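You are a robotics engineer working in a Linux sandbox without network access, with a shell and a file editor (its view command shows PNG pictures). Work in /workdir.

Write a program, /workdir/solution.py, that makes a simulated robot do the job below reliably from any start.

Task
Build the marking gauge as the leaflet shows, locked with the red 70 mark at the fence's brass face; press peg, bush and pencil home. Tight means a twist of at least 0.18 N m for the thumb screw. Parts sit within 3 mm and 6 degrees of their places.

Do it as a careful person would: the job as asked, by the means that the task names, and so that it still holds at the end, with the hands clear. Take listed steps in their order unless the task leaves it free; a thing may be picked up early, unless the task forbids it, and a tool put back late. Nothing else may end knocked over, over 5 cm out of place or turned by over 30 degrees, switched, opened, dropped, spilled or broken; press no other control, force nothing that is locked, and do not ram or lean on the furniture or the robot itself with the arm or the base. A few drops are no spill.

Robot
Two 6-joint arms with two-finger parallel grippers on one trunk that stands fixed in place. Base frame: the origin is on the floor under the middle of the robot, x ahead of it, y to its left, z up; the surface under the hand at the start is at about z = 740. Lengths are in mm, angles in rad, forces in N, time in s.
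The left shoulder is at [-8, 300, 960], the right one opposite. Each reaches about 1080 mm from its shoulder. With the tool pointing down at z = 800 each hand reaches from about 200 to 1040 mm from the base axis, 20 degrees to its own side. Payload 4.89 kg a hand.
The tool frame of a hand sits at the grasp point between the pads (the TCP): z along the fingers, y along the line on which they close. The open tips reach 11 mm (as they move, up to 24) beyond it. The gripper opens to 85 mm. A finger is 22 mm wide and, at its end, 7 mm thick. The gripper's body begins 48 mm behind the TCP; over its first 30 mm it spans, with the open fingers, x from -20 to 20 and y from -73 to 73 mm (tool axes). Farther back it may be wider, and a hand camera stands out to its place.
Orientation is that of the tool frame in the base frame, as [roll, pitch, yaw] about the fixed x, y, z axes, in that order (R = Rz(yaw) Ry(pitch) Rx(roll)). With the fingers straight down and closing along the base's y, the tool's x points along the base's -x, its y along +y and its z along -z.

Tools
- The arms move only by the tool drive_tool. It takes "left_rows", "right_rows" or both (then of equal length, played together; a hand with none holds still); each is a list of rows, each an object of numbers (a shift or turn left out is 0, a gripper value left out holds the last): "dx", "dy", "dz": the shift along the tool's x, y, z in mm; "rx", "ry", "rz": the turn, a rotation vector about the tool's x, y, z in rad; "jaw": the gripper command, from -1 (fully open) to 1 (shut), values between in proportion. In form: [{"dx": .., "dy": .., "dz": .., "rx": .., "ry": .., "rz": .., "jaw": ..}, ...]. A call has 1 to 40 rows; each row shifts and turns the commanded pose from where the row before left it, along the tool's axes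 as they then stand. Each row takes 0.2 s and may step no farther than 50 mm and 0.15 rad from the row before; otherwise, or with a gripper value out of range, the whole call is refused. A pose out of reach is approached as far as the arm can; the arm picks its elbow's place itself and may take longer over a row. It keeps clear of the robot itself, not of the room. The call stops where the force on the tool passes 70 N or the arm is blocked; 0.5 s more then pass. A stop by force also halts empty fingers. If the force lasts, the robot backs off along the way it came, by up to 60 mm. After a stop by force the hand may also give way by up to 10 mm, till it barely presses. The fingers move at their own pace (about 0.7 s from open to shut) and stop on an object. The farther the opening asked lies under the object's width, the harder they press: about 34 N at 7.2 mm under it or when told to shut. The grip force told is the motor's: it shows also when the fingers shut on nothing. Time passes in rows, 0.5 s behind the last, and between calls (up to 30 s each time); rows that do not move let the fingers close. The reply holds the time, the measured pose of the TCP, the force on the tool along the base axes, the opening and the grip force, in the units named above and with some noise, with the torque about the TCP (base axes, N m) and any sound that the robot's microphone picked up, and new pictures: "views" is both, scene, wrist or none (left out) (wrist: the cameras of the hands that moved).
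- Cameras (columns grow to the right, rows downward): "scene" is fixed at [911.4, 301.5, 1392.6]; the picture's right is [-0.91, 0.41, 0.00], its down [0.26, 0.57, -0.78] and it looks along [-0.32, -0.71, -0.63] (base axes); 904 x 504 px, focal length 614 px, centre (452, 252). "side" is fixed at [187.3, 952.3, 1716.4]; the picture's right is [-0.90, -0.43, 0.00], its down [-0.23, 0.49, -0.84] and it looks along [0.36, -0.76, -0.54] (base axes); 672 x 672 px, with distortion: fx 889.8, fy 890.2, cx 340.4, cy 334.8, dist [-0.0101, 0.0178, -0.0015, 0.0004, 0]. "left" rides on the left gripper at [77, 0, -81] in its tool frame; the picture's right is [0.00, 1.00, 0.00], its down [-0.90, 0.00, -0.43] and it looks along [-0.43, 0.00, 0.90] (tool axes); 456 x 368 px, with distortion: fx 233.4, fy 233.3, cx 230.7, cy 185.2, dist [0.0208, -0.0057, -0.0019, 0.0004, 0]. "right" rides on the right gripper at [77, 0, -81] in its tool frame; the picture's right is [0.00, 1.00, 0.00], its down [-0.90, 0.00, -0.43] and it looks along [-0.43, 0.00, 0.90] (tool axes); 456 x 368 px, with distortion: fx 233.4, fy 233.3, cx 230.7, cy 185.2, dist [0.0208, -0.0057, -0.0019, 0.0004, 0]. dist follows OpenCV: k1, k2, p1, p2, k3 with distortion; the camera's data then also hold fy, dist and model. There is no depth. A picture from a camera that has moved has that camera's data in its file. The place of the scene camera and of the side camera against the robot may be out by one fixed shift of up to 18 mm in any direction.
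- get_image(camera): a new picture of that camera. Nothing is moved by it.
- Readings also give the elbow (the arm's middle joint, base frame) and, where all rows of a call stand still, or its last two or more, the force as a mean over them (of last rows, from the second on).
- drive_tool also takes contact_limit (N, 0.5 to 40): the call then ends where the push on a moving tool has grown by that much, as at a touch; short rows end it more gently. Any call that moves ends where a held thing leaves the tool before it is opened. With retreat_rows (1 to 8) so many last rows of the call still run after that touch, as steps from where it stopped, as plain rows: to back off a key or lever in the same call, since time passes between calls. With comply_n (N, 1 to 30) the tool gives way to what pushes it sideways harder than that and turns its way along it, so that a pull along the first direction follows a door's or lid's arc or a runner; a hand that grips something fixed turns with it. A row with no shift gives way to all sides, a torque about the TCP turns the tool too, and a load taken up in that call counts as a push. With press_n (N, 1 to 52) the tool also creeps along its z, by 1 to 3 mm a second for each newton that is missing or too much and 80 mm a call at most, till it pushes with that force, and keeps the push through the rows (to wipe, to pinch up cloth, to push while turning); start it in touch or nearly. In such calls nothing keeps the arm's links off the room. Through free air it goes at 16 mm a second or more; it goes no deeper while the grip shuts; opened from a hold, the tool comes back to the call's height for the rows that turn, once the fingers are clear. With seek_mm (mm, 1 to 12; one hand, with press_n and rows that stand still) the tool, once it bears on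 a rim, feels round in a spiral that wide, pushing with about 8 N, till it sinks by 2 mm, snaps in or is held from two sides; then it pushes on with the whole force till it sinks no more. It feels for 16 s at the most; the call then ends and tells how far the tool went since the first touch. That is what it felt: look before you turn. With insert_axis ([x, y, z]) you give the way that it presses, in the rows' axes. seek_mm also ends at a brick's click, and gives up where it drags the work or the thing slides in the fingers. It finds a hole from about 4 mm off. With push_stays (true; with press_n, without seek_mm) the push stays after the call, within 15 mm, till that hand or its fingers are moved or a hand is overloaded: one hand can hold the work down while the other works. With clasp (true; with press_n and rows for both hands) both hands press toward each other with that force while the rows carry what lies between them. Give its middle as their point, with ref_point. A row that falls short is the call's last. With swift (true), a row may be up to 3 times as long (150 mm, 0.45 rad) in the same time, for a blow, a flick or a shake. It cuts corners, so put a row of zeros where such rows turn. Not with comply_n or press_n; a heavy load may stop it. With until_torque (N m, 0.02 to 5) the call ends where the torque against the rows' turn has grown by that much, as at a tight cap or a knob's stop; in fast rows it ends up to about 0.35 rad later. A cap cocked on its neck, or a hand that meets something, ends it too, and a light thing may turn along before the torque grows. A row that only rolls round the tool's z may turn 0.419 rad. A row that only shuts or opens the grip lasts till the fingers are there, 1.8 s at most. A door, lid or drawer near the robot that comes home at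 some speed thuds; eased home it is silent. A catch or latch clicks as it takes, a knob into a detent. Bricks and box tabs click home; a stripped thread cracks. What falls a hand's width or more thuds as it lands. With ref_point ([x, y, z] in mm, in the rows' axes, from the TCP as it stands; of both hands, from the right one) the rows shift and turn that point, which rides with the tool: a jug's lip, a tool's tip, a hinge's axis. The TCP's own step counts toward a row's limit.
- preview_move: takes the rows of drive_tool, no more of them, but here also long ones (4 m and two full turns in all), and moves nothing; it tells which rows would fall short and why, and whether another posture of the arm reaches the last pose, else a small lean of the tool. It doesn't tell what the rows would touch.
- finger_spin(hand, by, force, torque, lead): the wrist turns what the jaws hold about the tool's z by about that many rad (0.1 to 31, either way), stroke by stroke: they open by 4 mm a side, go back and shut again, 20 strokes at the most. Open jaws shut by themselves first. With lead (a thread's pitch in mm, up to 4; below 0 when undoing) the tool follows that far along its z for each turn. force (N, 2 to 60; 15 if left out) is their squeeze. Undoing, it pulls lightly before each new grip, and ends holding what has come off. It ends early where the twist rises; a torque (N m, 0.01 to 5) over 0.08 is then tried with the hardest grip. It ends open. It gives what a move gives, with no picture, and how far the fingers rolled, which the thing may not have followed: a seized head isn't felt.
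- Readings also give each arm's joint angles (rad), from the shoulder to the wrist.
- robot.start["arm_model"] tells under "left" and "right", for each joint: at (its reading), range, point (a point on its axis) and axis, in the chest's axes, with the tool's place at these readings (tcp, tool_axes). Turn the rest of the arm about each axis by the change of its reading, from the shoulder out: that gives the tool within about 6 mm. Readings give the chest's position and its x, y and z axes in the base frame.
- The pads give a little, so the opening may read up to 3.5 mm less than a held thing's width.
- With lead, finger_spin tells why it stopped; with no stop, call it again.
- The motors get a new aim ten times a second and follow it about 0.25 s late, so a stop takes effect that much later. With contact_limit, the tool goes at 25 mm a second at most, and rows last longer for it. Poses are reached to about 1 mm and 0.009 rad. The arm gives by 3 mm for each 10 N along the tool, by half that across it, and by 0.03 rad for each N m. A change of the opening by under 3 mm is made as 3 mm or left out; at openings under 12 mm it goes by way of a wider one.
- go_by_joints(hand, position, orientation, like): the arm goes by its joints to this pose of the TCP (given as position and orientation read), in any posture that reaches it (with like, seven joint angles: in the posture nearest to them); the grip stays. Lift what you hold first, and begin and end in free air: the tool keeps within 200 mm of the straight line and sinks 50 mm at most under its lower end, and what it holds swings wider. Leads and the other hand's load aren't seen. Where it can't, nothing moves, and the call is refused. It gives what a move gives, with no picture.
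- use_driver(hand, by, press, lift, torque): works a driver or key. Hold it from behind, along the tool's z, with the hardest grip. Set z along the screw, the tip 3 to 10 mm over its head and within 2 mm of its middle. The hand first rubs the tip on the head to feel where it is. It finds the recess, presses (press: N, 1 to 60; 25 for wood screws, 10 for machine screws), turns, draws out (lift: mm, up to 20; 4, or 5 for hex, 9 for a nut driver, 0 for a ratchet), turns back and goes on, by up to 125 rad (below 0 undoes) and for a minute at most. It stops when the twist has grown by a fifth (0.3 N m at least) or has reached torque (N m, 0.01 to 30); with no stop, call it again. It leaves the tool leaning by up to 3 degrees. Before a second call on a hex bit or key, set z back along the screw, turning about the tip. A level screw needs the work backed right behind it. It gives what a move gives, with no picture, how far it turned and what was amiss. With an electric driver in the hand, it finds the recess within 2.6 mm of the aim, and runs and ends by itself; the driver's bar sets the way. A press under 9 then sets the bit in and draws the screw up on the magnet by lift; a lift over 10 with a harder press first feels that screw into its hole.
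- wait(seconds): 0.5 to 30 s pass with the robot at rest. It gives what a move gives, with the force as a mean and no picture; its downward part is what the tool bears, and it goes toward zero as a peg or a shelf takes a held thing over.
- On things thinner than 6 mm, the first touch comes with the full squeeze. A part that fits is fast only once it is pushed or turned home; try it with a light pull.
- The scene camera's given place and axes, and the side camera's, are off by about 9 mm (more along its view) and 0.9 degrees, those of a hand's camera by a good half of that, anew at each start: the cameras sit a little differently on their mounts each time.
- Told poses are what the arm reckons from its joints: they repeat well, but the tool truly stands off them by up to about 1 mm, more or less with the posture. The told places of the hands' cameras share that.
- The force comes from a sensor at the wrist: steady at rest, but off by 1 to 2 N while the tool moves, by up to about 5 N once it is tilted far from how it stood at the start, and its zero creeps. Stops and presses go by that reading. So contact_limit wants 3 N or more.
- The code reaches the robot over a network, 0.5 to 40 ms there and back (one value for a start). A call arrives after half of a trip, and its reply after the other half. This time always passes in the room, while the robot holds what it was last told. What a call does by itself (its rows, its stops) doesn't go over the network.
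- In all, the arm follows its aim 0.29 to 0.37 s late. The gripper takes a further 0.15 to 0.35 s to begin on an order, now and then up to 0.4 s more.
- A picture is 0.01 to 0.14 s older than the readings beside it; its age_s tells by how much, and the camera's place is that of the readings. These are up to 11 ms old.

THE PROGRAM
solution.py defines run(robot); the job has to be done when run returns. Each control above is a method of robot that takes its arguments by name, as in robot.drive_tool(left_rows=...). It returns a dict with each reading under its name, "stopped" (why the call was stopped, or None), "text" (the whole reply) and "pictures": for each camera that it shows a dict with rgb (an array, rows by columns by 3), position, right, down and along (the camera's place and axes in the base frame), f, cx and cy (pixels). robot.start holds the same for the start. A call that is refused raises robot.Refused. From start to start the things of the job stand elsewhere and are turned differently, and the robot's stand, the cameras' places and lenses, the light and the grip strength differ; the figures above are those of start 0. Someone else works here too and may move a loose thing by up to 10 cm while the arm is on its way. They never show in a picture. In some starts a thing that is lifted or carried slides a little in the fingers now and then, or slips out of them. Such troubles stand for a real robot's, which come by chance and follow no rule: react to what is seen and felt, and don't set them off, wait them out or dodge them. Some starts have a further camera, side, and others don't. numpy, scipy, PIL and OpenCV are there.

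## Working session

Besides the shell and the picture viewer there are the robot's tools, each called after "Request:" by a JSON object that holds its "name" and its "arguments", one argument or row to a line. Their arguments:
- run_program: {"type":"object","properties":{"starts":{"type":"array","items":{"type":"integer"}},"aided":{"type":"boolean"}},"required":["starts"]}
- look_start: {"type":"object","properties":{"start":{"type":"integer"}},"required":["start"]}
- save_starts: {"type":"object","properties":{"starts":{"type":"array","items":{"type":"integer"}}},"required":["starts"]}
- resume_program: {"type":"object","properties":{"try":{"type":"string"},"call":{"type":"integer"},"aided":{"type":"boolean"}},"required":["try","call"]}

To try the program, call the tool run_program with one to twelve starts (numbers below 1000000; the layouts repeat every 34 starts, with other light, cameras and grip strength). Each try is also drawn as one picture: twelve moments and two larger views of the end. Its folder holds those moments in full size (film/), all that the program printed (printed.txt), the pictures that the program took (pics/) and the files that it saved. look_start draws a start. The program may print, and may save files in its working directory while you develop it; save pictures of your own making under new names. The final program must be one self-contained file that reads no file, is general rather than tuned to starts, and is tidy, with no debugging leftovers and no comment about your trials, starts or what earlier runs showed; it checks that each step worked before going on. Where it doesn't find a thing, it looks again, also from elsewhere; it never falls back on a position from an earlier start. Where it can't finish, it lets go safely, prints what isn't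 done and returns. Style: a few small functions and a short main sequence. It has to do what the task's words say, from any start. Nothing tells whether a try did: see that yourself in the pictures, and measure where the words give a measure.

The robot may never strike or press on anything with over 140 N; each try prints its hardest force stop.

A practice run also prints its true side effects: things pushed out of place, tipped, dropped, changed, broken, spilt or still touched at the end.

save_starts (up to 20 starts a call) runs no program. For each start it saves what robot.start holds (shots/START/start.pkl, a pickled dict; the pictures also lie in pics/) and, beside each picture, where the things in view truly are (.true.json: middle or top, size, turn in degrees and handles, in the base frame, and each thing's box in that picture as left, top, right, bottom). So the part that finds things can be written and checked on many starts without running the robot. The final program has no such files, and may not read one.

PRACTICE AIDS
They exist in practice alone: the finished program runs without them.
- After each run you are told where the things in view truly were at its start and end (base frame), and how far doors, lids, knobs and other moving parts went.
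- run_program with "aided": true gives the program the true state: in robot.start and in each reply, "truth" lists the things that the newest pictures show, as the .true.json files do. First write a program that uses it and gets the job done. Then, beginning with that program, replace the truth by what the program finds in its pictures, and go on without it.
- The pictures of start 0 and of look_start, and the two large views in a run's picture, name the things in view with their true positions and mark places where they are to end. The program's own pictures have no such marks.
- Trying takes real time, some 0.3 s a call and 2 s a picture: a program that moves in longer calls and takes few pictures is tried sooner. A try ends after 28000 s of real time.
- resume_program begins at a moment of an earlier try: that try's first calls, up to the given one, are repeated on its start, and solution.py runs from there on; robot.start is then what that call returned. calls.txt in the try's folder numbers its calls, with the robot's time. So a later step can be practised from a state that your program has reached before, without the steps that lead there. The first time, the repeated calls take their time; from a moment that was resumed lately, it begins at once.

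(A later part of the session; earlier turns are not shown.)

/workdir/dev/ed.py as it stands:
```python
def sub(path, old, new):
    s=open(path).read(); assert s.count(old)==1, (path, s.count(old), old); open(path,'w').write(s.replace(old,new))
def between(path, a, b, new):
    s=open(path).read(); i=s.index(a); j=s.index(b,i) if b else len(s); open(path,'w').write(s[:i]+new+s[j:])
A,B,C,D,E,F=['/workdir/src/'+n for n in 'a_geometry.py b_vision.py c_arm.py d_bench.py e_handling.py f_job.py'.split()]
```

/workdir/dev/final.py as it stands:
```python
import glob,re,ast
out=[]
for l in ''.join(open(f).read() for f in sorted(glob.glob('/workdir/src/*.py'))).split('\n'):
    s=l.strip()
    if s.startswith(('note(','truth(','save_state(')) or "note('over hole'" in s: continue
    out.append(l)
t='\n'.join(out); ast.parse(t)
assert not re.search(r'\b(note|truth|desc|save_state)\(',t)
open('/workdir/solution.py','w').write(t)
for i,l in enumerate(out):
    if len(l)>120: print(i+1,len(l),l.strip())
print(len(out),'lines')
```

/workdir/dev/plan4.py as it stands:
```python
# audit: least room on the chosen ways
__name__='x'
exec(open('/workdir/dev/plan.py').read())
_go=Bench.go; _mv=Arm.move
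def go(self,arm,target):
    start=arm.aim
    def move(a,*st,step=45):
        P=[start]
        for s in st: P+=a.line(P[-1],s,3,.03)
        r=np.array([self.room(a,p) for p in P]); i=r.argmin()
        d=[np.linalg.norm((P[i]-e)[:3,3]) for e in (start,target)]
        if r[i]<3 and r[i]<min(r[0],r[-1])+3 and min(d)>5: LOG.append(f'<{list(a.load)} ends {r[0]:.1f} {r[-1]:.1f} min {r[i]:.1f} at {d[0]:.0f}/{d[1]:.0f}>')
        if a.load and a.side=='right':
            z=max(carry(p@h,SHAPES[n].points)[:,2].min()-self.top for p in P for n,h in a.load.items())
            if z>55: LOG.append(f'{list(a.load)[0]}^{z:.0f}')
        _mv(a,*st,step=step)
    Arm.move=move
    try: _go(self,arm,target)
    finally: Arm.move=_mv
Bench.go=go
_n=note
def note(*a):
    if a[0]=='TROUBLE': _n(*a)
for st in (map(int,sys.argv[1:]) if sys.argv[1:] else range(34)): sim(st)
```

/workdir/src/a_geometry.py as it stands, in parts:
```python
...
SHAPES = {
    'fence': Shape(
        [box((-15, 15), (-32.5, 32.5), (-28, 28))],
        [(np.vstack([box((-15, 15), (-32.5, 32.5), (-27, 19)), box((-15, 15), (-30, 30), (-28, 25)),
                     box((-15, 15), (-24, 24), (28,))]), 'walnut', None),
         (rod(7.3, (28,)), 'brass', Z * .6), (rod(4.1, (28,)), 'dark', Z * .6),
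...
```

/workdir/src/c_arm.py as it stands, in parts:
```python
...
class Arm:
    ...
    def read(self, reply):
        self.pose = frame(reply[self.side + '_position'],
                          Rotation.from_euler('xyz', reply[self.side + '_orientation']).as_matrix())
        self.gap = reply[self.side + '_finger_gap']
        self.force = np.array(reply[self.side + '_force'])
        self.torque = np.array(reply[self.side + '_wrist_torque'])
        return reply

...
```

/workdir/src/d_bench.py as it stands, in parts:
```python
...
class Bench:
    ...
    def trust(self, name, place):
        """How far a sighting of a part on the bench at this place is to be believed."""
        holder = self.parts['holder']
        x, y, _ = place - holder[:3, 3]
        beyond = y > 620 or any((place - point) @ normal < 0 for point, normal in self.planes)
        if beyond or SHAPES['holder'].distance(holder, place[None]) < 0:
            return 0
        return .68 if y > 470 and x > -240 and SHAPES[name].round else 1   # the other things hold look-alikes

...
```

```bash
cd /workdir; export OMP_NUM_THREADS=1; python3 - <<'EOF'
exec(open('dev/ed.py').read())
sub(D,"x > -240 and SHAPES[name].round else 1","x > -240 and name != 'fence' else 1")
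EOF
python3 dev/final.py; timeout 560 python3 dev/plan4.py 2>&1 | cut -c1-200
```

```text
1392 lines
0 screw^76 peg^65 bush^72 pencil^67 rows 284s cpu 6s
1 beam^63 screw^76 peg^65 bush^57 pencil^67 rows 287s cpu 10s
2 screw^76 peg^65 bush^70 pencil^67 rows 309s cpu 7s
3 screw^76 peg^65 bush^72 pencil^67 rows 312s cpu 6s
4 screw^76 peg^65 bush^72 pencil^67 rows 278s cpu 5s
5 beam^63 screw^76 peg^65 bush^57 pencil^67 rows 295s cpu 17s
6 <['fence'] ends 16.5 16.5 min -99.0 at 370/271> screw^76 peg^65 bush^57 pencil^67 rows 291s cpu 7s
7 screw^76 peg^65 bush^57 pencil^67 rows 284s cpu 6s
8 beam^63 screw^94 peg^65 bush^57 pencil^67 rows 300s cpu 13s
9 screw^99 peg^65 bush^57 pencil^67 rows 271s cpu 5s
10 screw^76 peg^65 bush^72 pencil^67 rows 282s cpu 6s
11 screw^99 peg^65 bush^57 pencil^67 rows 285s cpu 5s
12 screw^76 peg^65 bush^57 pencil^67 rows 295s cpu 5s
13 screw^99 peg^65 bush^72 pencil^67 rows 304s cpu 6s
14 screw^76 peg^65 bush^57 pencil^67 rows 287s cpu 6s
15 screw^99 peg^65 bush^57 pencil^67 rows 302s cpu 7s
16 screw^76 peg^65 bush^57 pencil^67 rows 270s cpu 5s
17 screw^96 peg^65 bush^57 pencil^67 rows 292s cpu 9s
18 screw^99 peg^65 bush^57 pencil^67 rows 301s cpu 7s
19 screw^76 peg^65 bush^57 pencil^67 rows 281s cpu 5s
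20 screw^99 peg^65 bush^57 pencil^67 rows 308s cpu 7s
21 screw^88 peg^65 bush^70 pencil^67 rows 304s cpu 7s
22 screw^76 peg^65 bush^57 pencil^67 rows 285s cpu 6s
23 screw^76 peg^65 bush^62 pencil^67 rows 294s cpu 7s
24 screw^76 peg^65 bush^57 pencil^67 rows 278s cpu 4s
25 screw^76 peg^65 bush^57 pencil^67 rows 276s cpu 5s
26 screw^76 peg^65 bush^67 pencil^67 rows 274s cpu 6s
27 beam^63 screw^96 peg^65 bush^68 pencil^67 rows 287s cpu 10s
28 screw^76 peg^65 bush^72 pencil^67 rows 292s cpu 6s
29 screw^99 peg^65 bush^72 pencil^67 rows 309s cpu 7s
30 screw^76 peg^65 bush^57 pencil^67 rows 280s cpu 6s
31 beam^63 screw^76 peg^65 bush^57 pencil^67 rows 273s cpu 13s
32 screw^93 peg^65 bush^70 pencil^67 rows 318s cpu 7s
33 screw^76 peg^65 bush^57 pencil^67 rows 305s cpu 11s
```

Request:
{"name": "run_program", "arguments": {
  "starts": [170,171,172,173,174,175,176,177,178,179,180,181]
}}

```text
start 170: the program ran to its end; ended at 537 s after 342 calls; force stops 0; side effects: none; picture: runs/047_start170/film.png
truly, at the start (base frame, mm): gauge fence middle [850.0, -492.0, 768.0], turned 175.0 degrees; gauge beam middle [585.0, -275.0, 749.0], turned -84.0 degrees; thumb screw middle [823.0, -221.0, 753.0], turned 140.0 degrees; stop peg middle [785.0, -453.0, 775.0], turned -90.0 degrees; pencil bush middle [805.0, -122.0, 750.0], turned 68.0 degrees; pencil stub middle [784.0, -410.0, 786.0], turned -90.0 degrees; orange nail tin middle [650.0, 52.0, 769.0], turned -113.0 degrees; black nail tin middle [728.0, 52.0, 769.0], turned -79.0 degrees; handle knob middle [580.0, 90.0, 751.0], turned -90.0 degrees; yellow nail tin middle [650.0, 130.0, 769.0], turned -130.0 degrees; white nail tin middle [728.0, 130.0, 769.0], turned -96.0 degrees; blue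 nail tin middle [806.0, 52.0, 769.0], turned -45.0 degrees; red nail tin middle [806.0, 130.0, 769.0], turned -62.0 degrees
truly, at the end (base frame, mm): gauge fence middle [456.0, -233.0, 768.0], turned -90.0 degrees; gauge beam middle [456.0, -233.0, 767.0], turned -90.0 degrees; thumb screw middle [456.0, -233.0, 797.0], turned -58.0 degrees; stop peg middle [455.0, -148.0, 776.0], turned 30.0 degrees; pencil bush middle [457.0, -318.0, 773.0], turned 137.0 degrees; pencil stub middle [457.0, -318.0, 788.0], turned -112.0 degrees; handle knob middle [580.0, 90.0, 751.0], turned -90.0 degrees; orange nail tin middle [650.0, 52.0, 769.0], turned -113.0 degrees; yellow nail tin middle [650.0, 130.0, 769.0], turned -130.0 degrees; black nail tin middle [728.0, 52.0, 769.0], turned -79.0 degrees; white nail tin middle [728.0, 130.0, 769.0], turned -96.0 degrees; blue nail tin middle [806.0, 52.0, 769.0], turned -45.0 degrees

start 171: the program ran to its end; ended at 658 s after 445 calls; force stops 0; side effects: none; picture: runs/047_start171/film.png
truly, at the start (base frame, mm): gauge fence middle [563.0, -335.0, 768.0], turned 110.0 degrees; gauge beam middle [787.0, -523.0, 749.0], turned -91.0 degrees; thumb screw middle [661.0, -339.0, 753.0], turned 104.0 degrees; stop peg middle [735.0, -553.0, 775.0], turned -90.0 degrees; pencil bush middle [602.0, -487.0, 750.0], turned -71.0 degrees; pencil stub middle [734.0, -510.0, 786.0], turned -90.0 degrees; orange nail tin middle [600.0, -48.0, 769.0], turned -113.0 degrees; handle knob middle [530.0, -10.0, 751.0], turned -90.0 degrees; yellow nail tin middle [600.0, 30.0, 769.0], turned -130.0 degrees; black nail tin middle [678.0, -48.0, 769.0], turned -79.0 degrees; white nail tin middle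 [678.0, 30.0, 769.0], turned -96.0 degrees; blue nail tin middle [756.0, -48.0, 769.0], turned -45.0 degrees; red nail tin middle [756.0, 30.0, 769.0], turned -62.0 degrees
truly, at the end (base frame, mm): gauge fence middle [403.0, -232.0, 768.0], turned -91.0 degrees; gauge beam middle [404.0, -231.0, 767.0], turned -91.0 degrees; thumb screw middle [403.0, -232.0, 797.0], turned -152.0 degrees; stop peg middle [405.0, -146.0, 776.0], turned 59.0 degrees; pencil bush middle [403.0, -316.0, 773.0], turned -128.0 degrees; pencil stub middle [403.0, -316.0, 788.0], turned -53.0 degrees; handle knob middle [530.0, -10.0, 751.0], turned -90.0 degrees; orange nail tin middle [600.0, -48.0, 769.0], turned -113.0 degrees; yellow nail tin middle [600.0, 30.0, 769.0], turned -130.0 degrees; black nail tin middle [678.0, -48.0, 769.0], turned -79.0 degrees; white nail tin middle [678.0, 30.0, 769.0], turned -96.0 degrees; blue nail tin middle [756.0, -48.0, 769.0], turned -45.0 degrees; red nail tin middle [756.0, 30.0, 769.0], turned -62.0 degrees; tote floor middle [610.0, 220.0, 747.0], turned -90.0 degrees; long divider middle [735.0, 190.0, 764.0], turned -90.0 degrees
Mishap: the screw is not in the fingers.
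Mishap: the bush has slipped out of the fingers.
Mishap: the bush has slipped out of the fingers.
Mishap: the pencil has slipped out of the fingers.

start 172: the program ran to its end; ended at 598 s after 394 calls; force stops 0; side effects: none; picture: runs/047_start172/film.png
truly, at the start (base frame, mm): gauge fence middle [795.0, -484.0, 768.0], turned -130.0 degrees; gauge beam middle [571.0, -265.0, 749.0], turned -175.0 degrees; thumb screw middle [724.0, -180.0, 753.0], turned 150.0 degrees; stop peg middle [735.0, -503.0, 775.0], turned -90.0 degrees; pencil bush middle [640.0, -145.0, 750.0], turned 8.0 degrees; pencil stub middle [734.0, -460.0, 786.0], turned -90.0 degrees; orange nail tin middle [600.0, 2.0, 769.0], turned -113.0 degrees; yellow nail tin middle [600.0, 80.0, 769.0], turned -130.0 degrees; black nail tin middle [678.0, 2.0, 769.0], turned -79.0 degrees; handle knob middle [530.0, 40.0, 751.0], turned -90.0 degrees; white nail tin middle [678.0, 80.0, 769.0], turned -96.0 degrees; blue nail tin middle [756.0, 2.0, 769.0], turned -45.0 degrees; red nail tin middle [756.0, 80.0, 769.0], turned -62.0 degrees; tote floor middle [610.0, 270.0, 747.0], turned -90.0 degrees; long divider middle [735.0, 240.0, 764.0], turned -90.0 degrees
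truly, at the end (base frame, mm): gauge fence middle [402.0, -232.0, 768.0], turned -90.0 degrees; gauge beam middle [402.0, -233.0, 767.0], turned -90.0 degrees; thumb screw middle [402.0, -232.0, 797.0], turned -124.0 degrees; stop peg middle [402.0, -148.0, 776.0], turned 29.0 degrees; pencil bush middle [402.0, -318.0, 773.0], turned 134.0 degrees; pencil stub middle [402.0, -318.0, 788.0], turned -72.0 degrees; handle knob middle [530.0, 40.0, 751.0], turned -90.0 degrees; orange nail tin middle [600.0, 2.0, 769.0], turned -113.0 degrees; yellow nail tin middle [600.0, 80.0, 769.0], turned -130.0 degrees; black nail tin middle [678.0, 2.0, 769.0], turned -79.0 degrees; white nail tin middle [678.0, 80.0, 769.0], turned -96.0 degrees; blue nail tin middle [756.0, 2.0, 769.0], turned -45.0 degrees; red nail tin middle [756.0, 80.0, 769.0], turned -62.0 degrees; tote floor middle [610.0, 270.0, 747.0], turned -90.0 degrees
Mishap: the beam is not in the fingers.

start 173: the program ran to its end; ended at 554 s after 357 calls; force stops 0; side effects: none; picture: runs/047_start173/film.png
truly, at the start (base frame, mm): gauge fence middle [561.0, -317.0, 768.0], turned -146.0 degrees; gauge beam middle [707.0, -184.0, 749.0], turned -103.0 degrees; thumb screw middle [717.0, -586.0, 753.0], turned -76.0 degrees; stop peg middle [735.0, -503.0, 775.0], turned -90.0 degrees; pencil bush middle [716.0, -110.0, 768.0], turned 178.0 degrees; pencil stub middle [734.0, -460.0, 786.0], turned -90.0 degrees; orange nail tin middle [600.0, 2.0, 769.0], turned -113.0 degrees; handle knob middle [530.0, 40.0, 751.0], turned -90.0 degrees; yellow nail tin middle [600.0, 80.0, 769.0], turned -130.0 degrees; black nail tin middle [678.0, 2.0, 769.0], turned -79.0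 degrees; white nail tin middle [678.0, 80.0, 769.0], turned -96.0 degrees; blue nail tin middle [756.0, 2.0, 769.0], turned -45.0 degrees
truly, at the end (base frame, mm): gauge fence middle [400.0, -232.0, 768.0], turned -89.0 degrees; gauge beam middle [400.0, -233.0, 767.0], turned -88.0 degrees; thumb screw middle [400.0, -232.0, 797.0], turned -74.0 degrees; stop peg middle [398.0, -148.0, 776.0], turned 31.0 degrees; pencil bush middle [403.0, -318.0, 773.0], turned 135.0 degrees; pencil stub middle [403.0, -318.0, 788.0], turned -79.0 degrees; handle knob middle [530.0, 40.0, 751.0], turned -90.0 degrees; orange nail tin middle [600.0, 2.0, 769.0], turned -113.0 degrees; yellow nail tin middle [600.0, 80.0, 769.0], turned -130.0 degrees; black nail tin middle [678.0, 2.0, 769.0], turned -79.0 degrees; white nail tin middle [678.0, 80.0, 769.0], turned -96.0 degrees; blue nail tin middle [756.0, 2.0, 769.0], turned -45.0 degrees; red nail tin middle [756.0, 80.0, 769.0], turned -62.0 degrees; tote floor middle [610.0, 270.0, 747.0], turned -90.0 degrees

start 174: the program ran to its end; ended at 575 s after 361 calls; force stops 0; side effects: none; picture: runs/047_start174/film.png
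truly, at the start (base frame, mm): gauge fence middle [697.0, -151.0, 768.0], turned 100.0 degrees; gauge beam middle [630.0, -421.0, 749.0], turned -30.0 degrees; thumb screw middle [747.0, -242.0, 753.0], turned -28.0 degrees; stop peg middle [785.0, -503.0, 775.0], turned -90.0 degrees; pencil bush middle [844.0, -250.0, 750.0], turned -80.0 degrees; pencil stub middle [784.0, -460.0, 786.0], turned -90.0 degrees; yellow nail tin middle [650.0, 80.0, 769.0], turned -130.0 degrees; orange nail tin middle [650.0, 2.0, 769.0], turned -113.0 degrees; white nail tin middle [728.0, 80.0, 769.0], turned -96.0 degrees; handle knob middle [580.0, 40.0, 751.0], turned -90.0 degrees; black nail tin middle [728.0, 2.0, 769.0], turned -79.0 degrees; red nail tin middle [806.0, 80.0, 769.0], turned -62.0 degrees; blue nail tin middle [806.0, 2.0, 769.0], turned -45.0 degrees; tote floor middle [660.0, 270.0, 747.0], turned -90.0 degrees; long divider middle [785.0, 240.0, 764.0], turned -90.0 degrees; tote side middle [825.0, 240.0, 764.0], turned -90.0 degrees
truly, at the end (base frame, mm): gauge fence middle [455.0, -233.0, 768.0], turned -90.0 degrees; gauge beam middle [455.0, -234.0, 767.0], turned -90.0 degrees; thumb screw middle [455.0, -233.0, 797.0], turned -144.0 degrees; stop peg middle [455.0, -149.0, 776.0], turned 30.0 degrees; pencil bush middle [455.0, -319.0, 773.0], turned 133.0 degrees; pencil stub middle [455.0, -319.0, 788.0], turned -84.0 degrees; handle knob middle [580.0, 40.0, 751.0], turned -90.0 degrees; orange nail tin middle [650.0, 2.0, 769.0], turned -113.0 degrees; yellow nail tin middle [650.0, 80.0, 769.0], turned -130.0 degrees; black nail tin middle [728.0, 2.0, 769.0], turned -79.0 degrees; white nail tin middle [728.0, 80.0, 769.0], turned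 -96.0 degrees; blue nail tin middle [806.0, 2.0, 769.0], turned -45.0 degrees; red nail tin middle [806.0, 80.0, 769.0], turned -62.0 degrees; tote floor middle [660.0, 270.0, 747.0], turned -90.0 degrees

start 175: the program ran to its end; ended at 578 s after 367 calls; force stops 0; side effects: none; picture: runs/047_start175/film.png
truly, at the start (base frame, mm): gauge fence middle [653.0, -180.0, 768.0], turned -65.0 degrees; gauge beam middle [763.0, -161.0, 749.0], turned 72.0 degrees; thumb screw middle [628.0, -415.0, 753.0], turned -15.0 degrees; stop peg middle [735.0, -453.0, 775.0], turned -90.0 degrees; pencil bush middle [757.0, -96.0, 754.0], turned 157.0 degrees; pencil stub middle [734.0, -411.0, 786.0], turned -90.0 degrees; yellow nail tin middle [600.0, 130.0, 769.0], turned -130.0 degrees; orange nail tin middle [600.0, 52.0, 769.0], turned -113.0 degrees; white nail tin middle [678.0, 130.0, 769.0], turned -96.0 degrees; black nail tin middle [678.0, 52.0, 769.0], turned -79.0 degrees; handle knob middle [530.0, 90.0, 751.0], turned -90.0 degrees; red nail tin middle [756.0, 130.0, 769.0], turned -62.0 degrees; blue nail tin middle [756.0, 52.0, 769.0], turned -45.0 degrees; long divider middle [735.0, 290.0, 764.0], turned -90.0 degrees; tote floor middle [610.0, 320.0, 747.0], turned -90.0 degrees; tote side middle [775.0, 290.0, 764.0], turned -90.0 degrees
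truly, at the end (base frame, mm): gauge fence middle [405.0, -234.0, 768.0], turned -91.0 degrees; gauge beam middle [405.0, -235.0, 767.0], turned -91.0 degrees; thumb screw middle [405.0, -234.0, 797.0], turned -34.0 degrees; stop peg middle [407.0, -150.0, 776.0], turned 29.0 degrees; pencil bush middle [404.0, -320.0, 773.0], turned 105.0 degrees; pencil stub middle [404.0, -320.0, 788.0], turned -174.0 degrees; handle knob middle [530.0, 90.0, 751.0], turned -90.0 degrees; orange nail tin middle [600.0, 52.0, 769.0], turned -113.0 degrees; yellow nail tin middle [600.0, 130.0, 769.0], turned -130.0 degrees; black nail tin middle [678.0, 52.0, 769.0], turned -79.0 degrees; white nail tin middle [678.0, 130.0, 769.0], turned -96.0 degrees; blue nail tin middle [756.0, 52.0, 769.0], turned -45.0 degrees; red nail tin middle [756.0, 130.0, 769.0], turned -62.0 degrees

start 176: the program ran to its end; ended at 579 s after 373 calls; force stops 0; side effects: none; picture: runs/047_start176/film.png
truly, at the start (base frame, mm): gauge fence middle [781.0, -564.0, 768.0], turned -81.0 degrees; gauge beam middle [643.0, -158.0, 749.0], turned -95.0 degrees; thumb screw middle [524.0, -352.0, 753.0], turned -80.0 degrees; stop peg middle [735.0, -503.0, 775.0], turned -90.0 degrees; pencil bush middle [601.0, -397.0, 750.0], turned -150.0 degrees; pencil stub middle [734.0, -460.0, 786.0], turned -90.0 degrees; orange nail tin middle [600.0, 2.0, 769.0], turned -113.0 degrees; black nail tin middle [678.0, 2.0, 769.0], turned -79.0 degrees; yellow nail tin middle [600.0, 80.0, 769.0], turned -130.0 degrees; handle knob middle [530.0, 40.0, 751.0], turned -90.0 degrees; white nail tin middle [678.0, 80.0, 769.0], turned -96.0 degrees; blue nail tin middle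 [756.0, 2.0, 769.0], turned -45.0 degrees; red nail tin middle [756.0, 80.0, 769.0], turned -62.0 degrees
truly, at the end (base frame, mm): gauge fence middle [401.0, -232.0, 768.0], turned -92.0 degrees; gauge beam middle [401.0, -232.0, 767.0], turned -91.0 degrees; thumb screw middle [401.0, -232.0, 797.0], turned 8.0 degrees; stop peg middle [402.0, -147.0, 776.0], turned 28.0 degrees; pencil bush middle [399.0, -317.0, 773.0], turned 119.0 degrees; pencil stub middle [399.0, -317.0, 788.0], turned -75.0 degrees; handle knob middle [530.0, 40.0, 751.0], turned -90.0 degrees; orange nail tin middle [600.0, 2.0, 769.0], turned -113.0 degrees; yellow nail tin middle [600.0, 80.0, 769.0], turned -130.0 degrees; black nail tin middle [678.0, 2.0, 769.0], turned -79.0 degrees; blue nail tin middle [756.0, 2.0, 769.0], turned -45.0 degrees; red nail tin middle [756.0, 80.0, 769.0], turned -62.0 degrees; tote floor middle [610.0, 270.0, 747.0], turned -90.0 degrees
Mishap: the screw is not where it was.

start 177: the program ran to its end; ended at 575 s after 395 calls; force stops 0; side effects: none; picture: runs/047_start177/film.png
truly, at the start (base frame, mm): gauge fence middle [610.0, -375.0, 768.0], turned 67.0 degrees; gauge beam middle [767.0, -214.0, 749.0], turned 68.0 degrees; thumb screw middle [672.0, -299.0, 753.0], turned 148.0 degrees; stop peg middle [785.0, -453.0, 775.0], turned -90.0 degrees; pencil bush middle [849.0, -190.0, 750.0], turned -144.0 degrees; pencil stub middle [784.0, -410.0, 786.0], turned -90.0 degrees; orange nail tin middle [650.0, 52.0, 769.0], turned -113.0 degrees; handle knob middle [580.0, 90.0, 751.0], turned -90.0 degrees; yellow nail tin middle [650.0, 130.0, 769.0], turned -130.0 degrees; black nail tin middle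 [728.0, 52.0, 769.0], turned -79.0 degrees; white nail tin middle [728.0, 130.0, 769.0], turned -96.0 degrees; blue nail tin middle [806.0, 52.0, 769.0], turned -45.0 degrees; red nail tin middle [806.0, 130.0, 769.0], turned -62.0 degrees
truly, at the end (base frame, mm): gauge fence middle [454.0, -231.0, 768.0], turned -90.0 degrees; gauge beam middle [454.0, -232.0, 767.0], turned -89.0 degrees; thumb screw middle [454.0, -231.0, 797.0], turned -70.0 degrees; stop peg middle [453.0, -147.0, 776.0], turned 30.0 degrees; pencil bush middle [455.0, -317.0, 773.0], turned 148.0 degrees; pencil stub middle [455.0, -317.0, 788.0], turned -107.0 degrees; handle knob middle [580.0, 90.0, 751.0], turned -90.0 degrees; orange nail tin middle [650.0, 52.0, 769.0], turned -113.0 degrees; yellow nail tin middle [650.0, 130.0, 769.0], turned -130.0 degrees; black nail tin middle [728.0, 52.0, 769.0], turned -79.0 degrees; white nail tin middle [728.0, 130.0, 769.0], turned -96.0 degrees; blue nail tin middle [806.0, 52.0, 769.0], turned -45.0 degrees; red nail tin middle [806.0, 130.0, 769.0], turned -62.0 degrees
Mishap: the beam is not where it was.

start 178: the program ran to its end; ended at 665 s after 416 calls; force stops 0; side effects: none; picture: runs/047_start178/film.png
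truly, at the start (base frame, mm): gauge fence middle [747.0, -534.0, 768.0], turned 169.0 degrees; gauge beam middle [874.0, -501.0, 749.0], turned 87.0 degrees; thumb screw middle [772.0, -250.0, 753.0], turned -50.0 degrees; stop peg middle [835.0, -503.0, 775.0], turned -90.0 degrees; pencil bush middle [771.0, -431.0, 750.0], turned -175.0 degrees; pencil stub middle [834.0, -460.0, 786.0], turned -90.0 degrees; handle knob middle [630.0, 40.0, 751.0], turned -90.0 degrees; orange nail tin middle [700.0, 2.0, 769.0], turned -113.0 degrees; yellow nail tin middle [700.0, 80.0, 769.0], turned -130.0 degrees
truly, at the end (base frame, mm): gauge fence middle [505.0, -232.0, 768.0], turned -90.0 degrees; gauge beam middle [505.0, -232.0, 767.0], turned -89.0 degrees; thumb screw middle [505.0, -232.0, 797.0], turned 130.0 degrees; stop peg middle [504.0, -147.0, 776.0], turned 45.0 degrees; pencil bush middle [506.0, -317.0, 773.0], turned 165.0 degrees; pencil stub middle [506.0, -317.0, 788.0], turned 30.0 degrees; handle knob middle [630.0, 40.0, 751.0], turned -90.0 degrees; orange nail tin middle [700.0, 2.0, 769.0], turned -113.0 degrees; yellow nail tin middle [700.0, 80.0, 769.0], turned -130.0 degrees; black nail tin middle [778.0, 2.0, 769.0], turned -79.0 degrees; white nail tin middle [778.0, 80.0, 769.0], turned -96.0 degrees; blue nail tin middle [856.0, 2.0, 769.0], turned -45.0 degrees; red nail tin middle [856.0, 80.0, 769.0], turned -62.0 degrees; tote floor middle [710.0, 270.0, 747.0], turned -90.0 degrees
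Mishap: the beam is not where it was.

start 179: the program ran to its end; ended at 528 s after 359 calls; force stops 0; side effects: none; picture: runs/047_start179/film.png
truly, at the start (base frame, mm): gauge fence middle [780.0, -131.0, 768.0], turned 9.0 degrees; gauge beam middle [674.0, -187.0, 749.0], turned -112.0 degrees; thumb screw middle [569.0, -265.0, 753.0], turned -156.0 degrees; stop peg middle [785.0, -453.0, 775.0], turned -90.0 degrees; pencil bush middle [741.0, -309.0, 750.0], turned 0.0 degrees; pencil stub middle [784.0, -411.0, 786.0], turned -90.0 degrees; yellow nail tin middle [650.0, 130.0, 769.0], turned -130.0 degrees; orange nail tin middle [650.0, 52.0, 769.0], turned -113.0 degrees; handle knob middle [580.0, 90.0, 751.0], turned -90.0 degrees; white nail tin middle [728.0, 130.0, 769.0], turned -96.0 degrees; black nail tin middle [728.0, 52.0, 769.0], turned -79.0 degrees; red nail tin middle [806.0, 130.0, 769.0], turned -62.0 degrees; blue nail tin middle [806.0, 52.0, 769.0], turned -45.0 degrees; tote floor middle [660.0, 320.0, 747.0], turned -90.0 degrees; long divider middle [785.0, 290.0, 764.0], turned -90.0 degrees
truly, at the end (base frame, mm): gauge fence middle [451.0, -233.0, 768.0], turned -89.0 degrees; gauge beam middle [451.0, -233.0, 767.0], turned -89.0 degrees; thumb screw middle [451.0, -233.0, 797.0], turned -82.0 degrees; stop peg middle [450.0, -148.0, 776.0], turned 30.0 degrees; pencil bush middle [452.0, -318.0, 773.0], turned -14.0 degrees; pencil stub middle [452.0, -318.0, 788.0], turned -175.0 degrees; handle knob middle [580.0, 90.0, 751.0], turned -90.0 degrees; orange nail tin middle [650.0, 52.0, 769.0], turned -113.0 degrees; yellow nail tin middle [650.0, 130.0, 769.0], turned -130.0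 degrees; black nail tin middle [728.0, 52.0, 769.0], turned -79.0 degrees; white nail tin middle [728.0, 130.0, 769.0], turned -96.0 degrees; blue nail tin middle [806.0, 52.0, 769.0], turned -45.0 degrees; red nail tin middle [806.0, 130.0, 769.0], turned -62.0 degrees

start 180: the program ran to its end; ended at 559 s after 359 calls; force stops 0; side effects: none; picture: runs/047_start180/film.png
truly, at the start (base frame, mm): gauge fence middle [592.0, -285.0, 768.0], turned -178.0 degrees; gauge beam middle [721.0, -329.0, 749.0], turned 85.0 degrees; thumb screw middle [643.0, -345.0, 753.0], turned -93.0 degrees; stop peg middle [785.0, -453.0, 775.0], turned -90.0 degrees; pencil bush middle [780.0, -261.0, 750.0], turned -47.0 degrees; pencil stub middle [784.0, -410.0, 786.0], turned -90.0 degrees; orange nail tin middle [650.0, 52.0, 769.0], turned -113.0 degrees; handle knob middle [580.0, 90.0, 751.0], turned -90.0 degrees; yellow nail tin middle [650.0, 130.0, 769.0], turned -130.0 degrees; black nail tin middle [728.0, 52.0, 769.0], turned -79.0 degrees; white nail tin middle [728.0, 130.0, 769.0], turned -96.0 degrees; blue nail tin middle [806.0, 52.0, 769.0], turned -45.0 degrees; red nail tin middle [806.0, 130.0, 769.0], turned -62.0 degrees
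truly, at the end (base frame, mm): gauge fence middle [451.0, -230.0, 768.0], turned -91.0 degrees; gauge beam middle [451.0, -231.0, 767.0], turned -91.0 degrees; thumb screw middle [451.0, -230.0, 797.0], turned -85.0 degrees; stop peg middle [452.0, -146.0, 776.0], turned 44.0 degrees; pencil bush middle [449.0, -316.0, 773.0], turned 118.0 degrees; pencil stub middle [449.0, -316.0, 788.0], turned -117.0 degrees; handle knob middle [580.0, 90.0, 751.0], turned -90.0 degrees; orange nail tin middle [650.0, 52.0, 769.0], turned -113.0 degrees; yellow nail tin middle [650.0, 130.0, 769.0], turned -130.0 degrees; black nail tin middle [728.0, 52.0, 769.0], turned -79.0 degrees; white nail tin middle [728.0, 130.0, 769.0], turned -96.0 degrees; blue nail tin middle [806.0, 52.0, 769.0], turned -45.0 degrees; red nail tin middle [806.0, 130.0, 769.0], turned -62.0 degrees
Mishap: the fence is not where it was.

start 181: the program ran to its end; ended at 523 s after 318 calls; force stops 0; side effects: none; picture: runs/047_start181/film.png
truly, at the start (base frame, mm): gauge fence middle [613.0, -558.0, 768.0], turned 137.0 degrees; gauge beam middle [566.0, -407.0, 749.0], turned 140.0 degrees; thumb screw middle [635.0, -283.0, 753.0], turned 66.0 degrees; stop peg middle [735.0, -603.0, 775.0], turned -90.0 degrees; pencil bush middle [775.0, -433.0, 750.0], turned -115.0 degrees; pencil stub middle [734.0, -560.0, 786.0], turned -90.0 degrees; handle knob middle [530.0, -60.0, 751.0], turned -90.0 degrees; yellow nail tin middle [600.0, -20.0, 769.0], turned -130.0 degrees; orange nail tin middle [600.0, -98.0, 769.0], turned -113.0 degrees; white nail tin middle [678.0, -20.0, 769.0], turned -96.0 degrees; black nail tin middle [678.0, -98.0, 769.0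], turned -79.0 degrees; red nail tin middle [756.0, -20.0, 769.0], turned -62.0 degrees; tote floor middle [610.0, 170.0, 747.0], turned -90.0 degrees; blue nail tin middle [756.0, -98.0, 769.0], turned -45.0 degrees
truly, at the end (base frame, mm): gauge fence middle [400.0, -229.0, 768.0], turned -90.0 degrees; gauge beam middle [401.0, -229.0, 767.0], turned -90.0 degrees; thumb screw middle [400.0, -229.0, 797.0], turned -122.0 degrees; stop peg middle [401.0, -144.0, 776.0], turned 60.0 degrees; pencil bush middle [400.0, -314.0, 773.0], turned 117.0 degrees; pencil stub middle [400.0, -314.0, 788.0], turned -80.0 degrees; handle knob middle [530.0, -60.0, 751.0], turned -90.0 degrees; orange nail tin middle [600.0, -98.0, 769.0], turned -113.0 degrees; yellow nail tin middle [600.0, -20.0, 769.0], turned -130.0 degrees; black nail tin middle [678.0, -98.0, 769.0], turned -79.0 degrees; white nail tin middle [678.0, -20.0, 769.0], turned -96.0 degrees; tote floor middle [610.0, 170.0, 747.0], turned -90.0 degrees; blue nail tin middle [756.0, -98.0, 769.0], turned -45.0 degrees; red nail tin middle [756.0, -20.0, 769.0], turned -62.0 degrees
```

```bash
cd /workdir; cp -r src old/src_v7; cp solution.py old/solution_v7.py; cat runs/047_start171/printed.txt; ls runs/047_start171/film runs/047_start171/pics | tail -30 | tr '\n' ' '
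```

```text
Mishap: the screw is not in the fingers.
Mishap: the bush has slipped out of the fingers.
Mishap: the bush has slipped out of the fingers.
Mishap: the pencil has slipped out of the fingers.
378_right.json 378_right.png 387_right.json 387_right.png 389_right.json 389_right.png 391_right.json 391_right.png 393_right.json 393_right.png 395_right.json 395_right.png 398_right.json 398_right.png 432_right.json 432_right.png 436_right.json 436_right.png 450_right.json 450_right.png 452_right.json 452_right.png 454_right.json 454_right.png 456_right.json 456_right.png 458_right.json 458_right.png 461_right.json 461_right.png 
```

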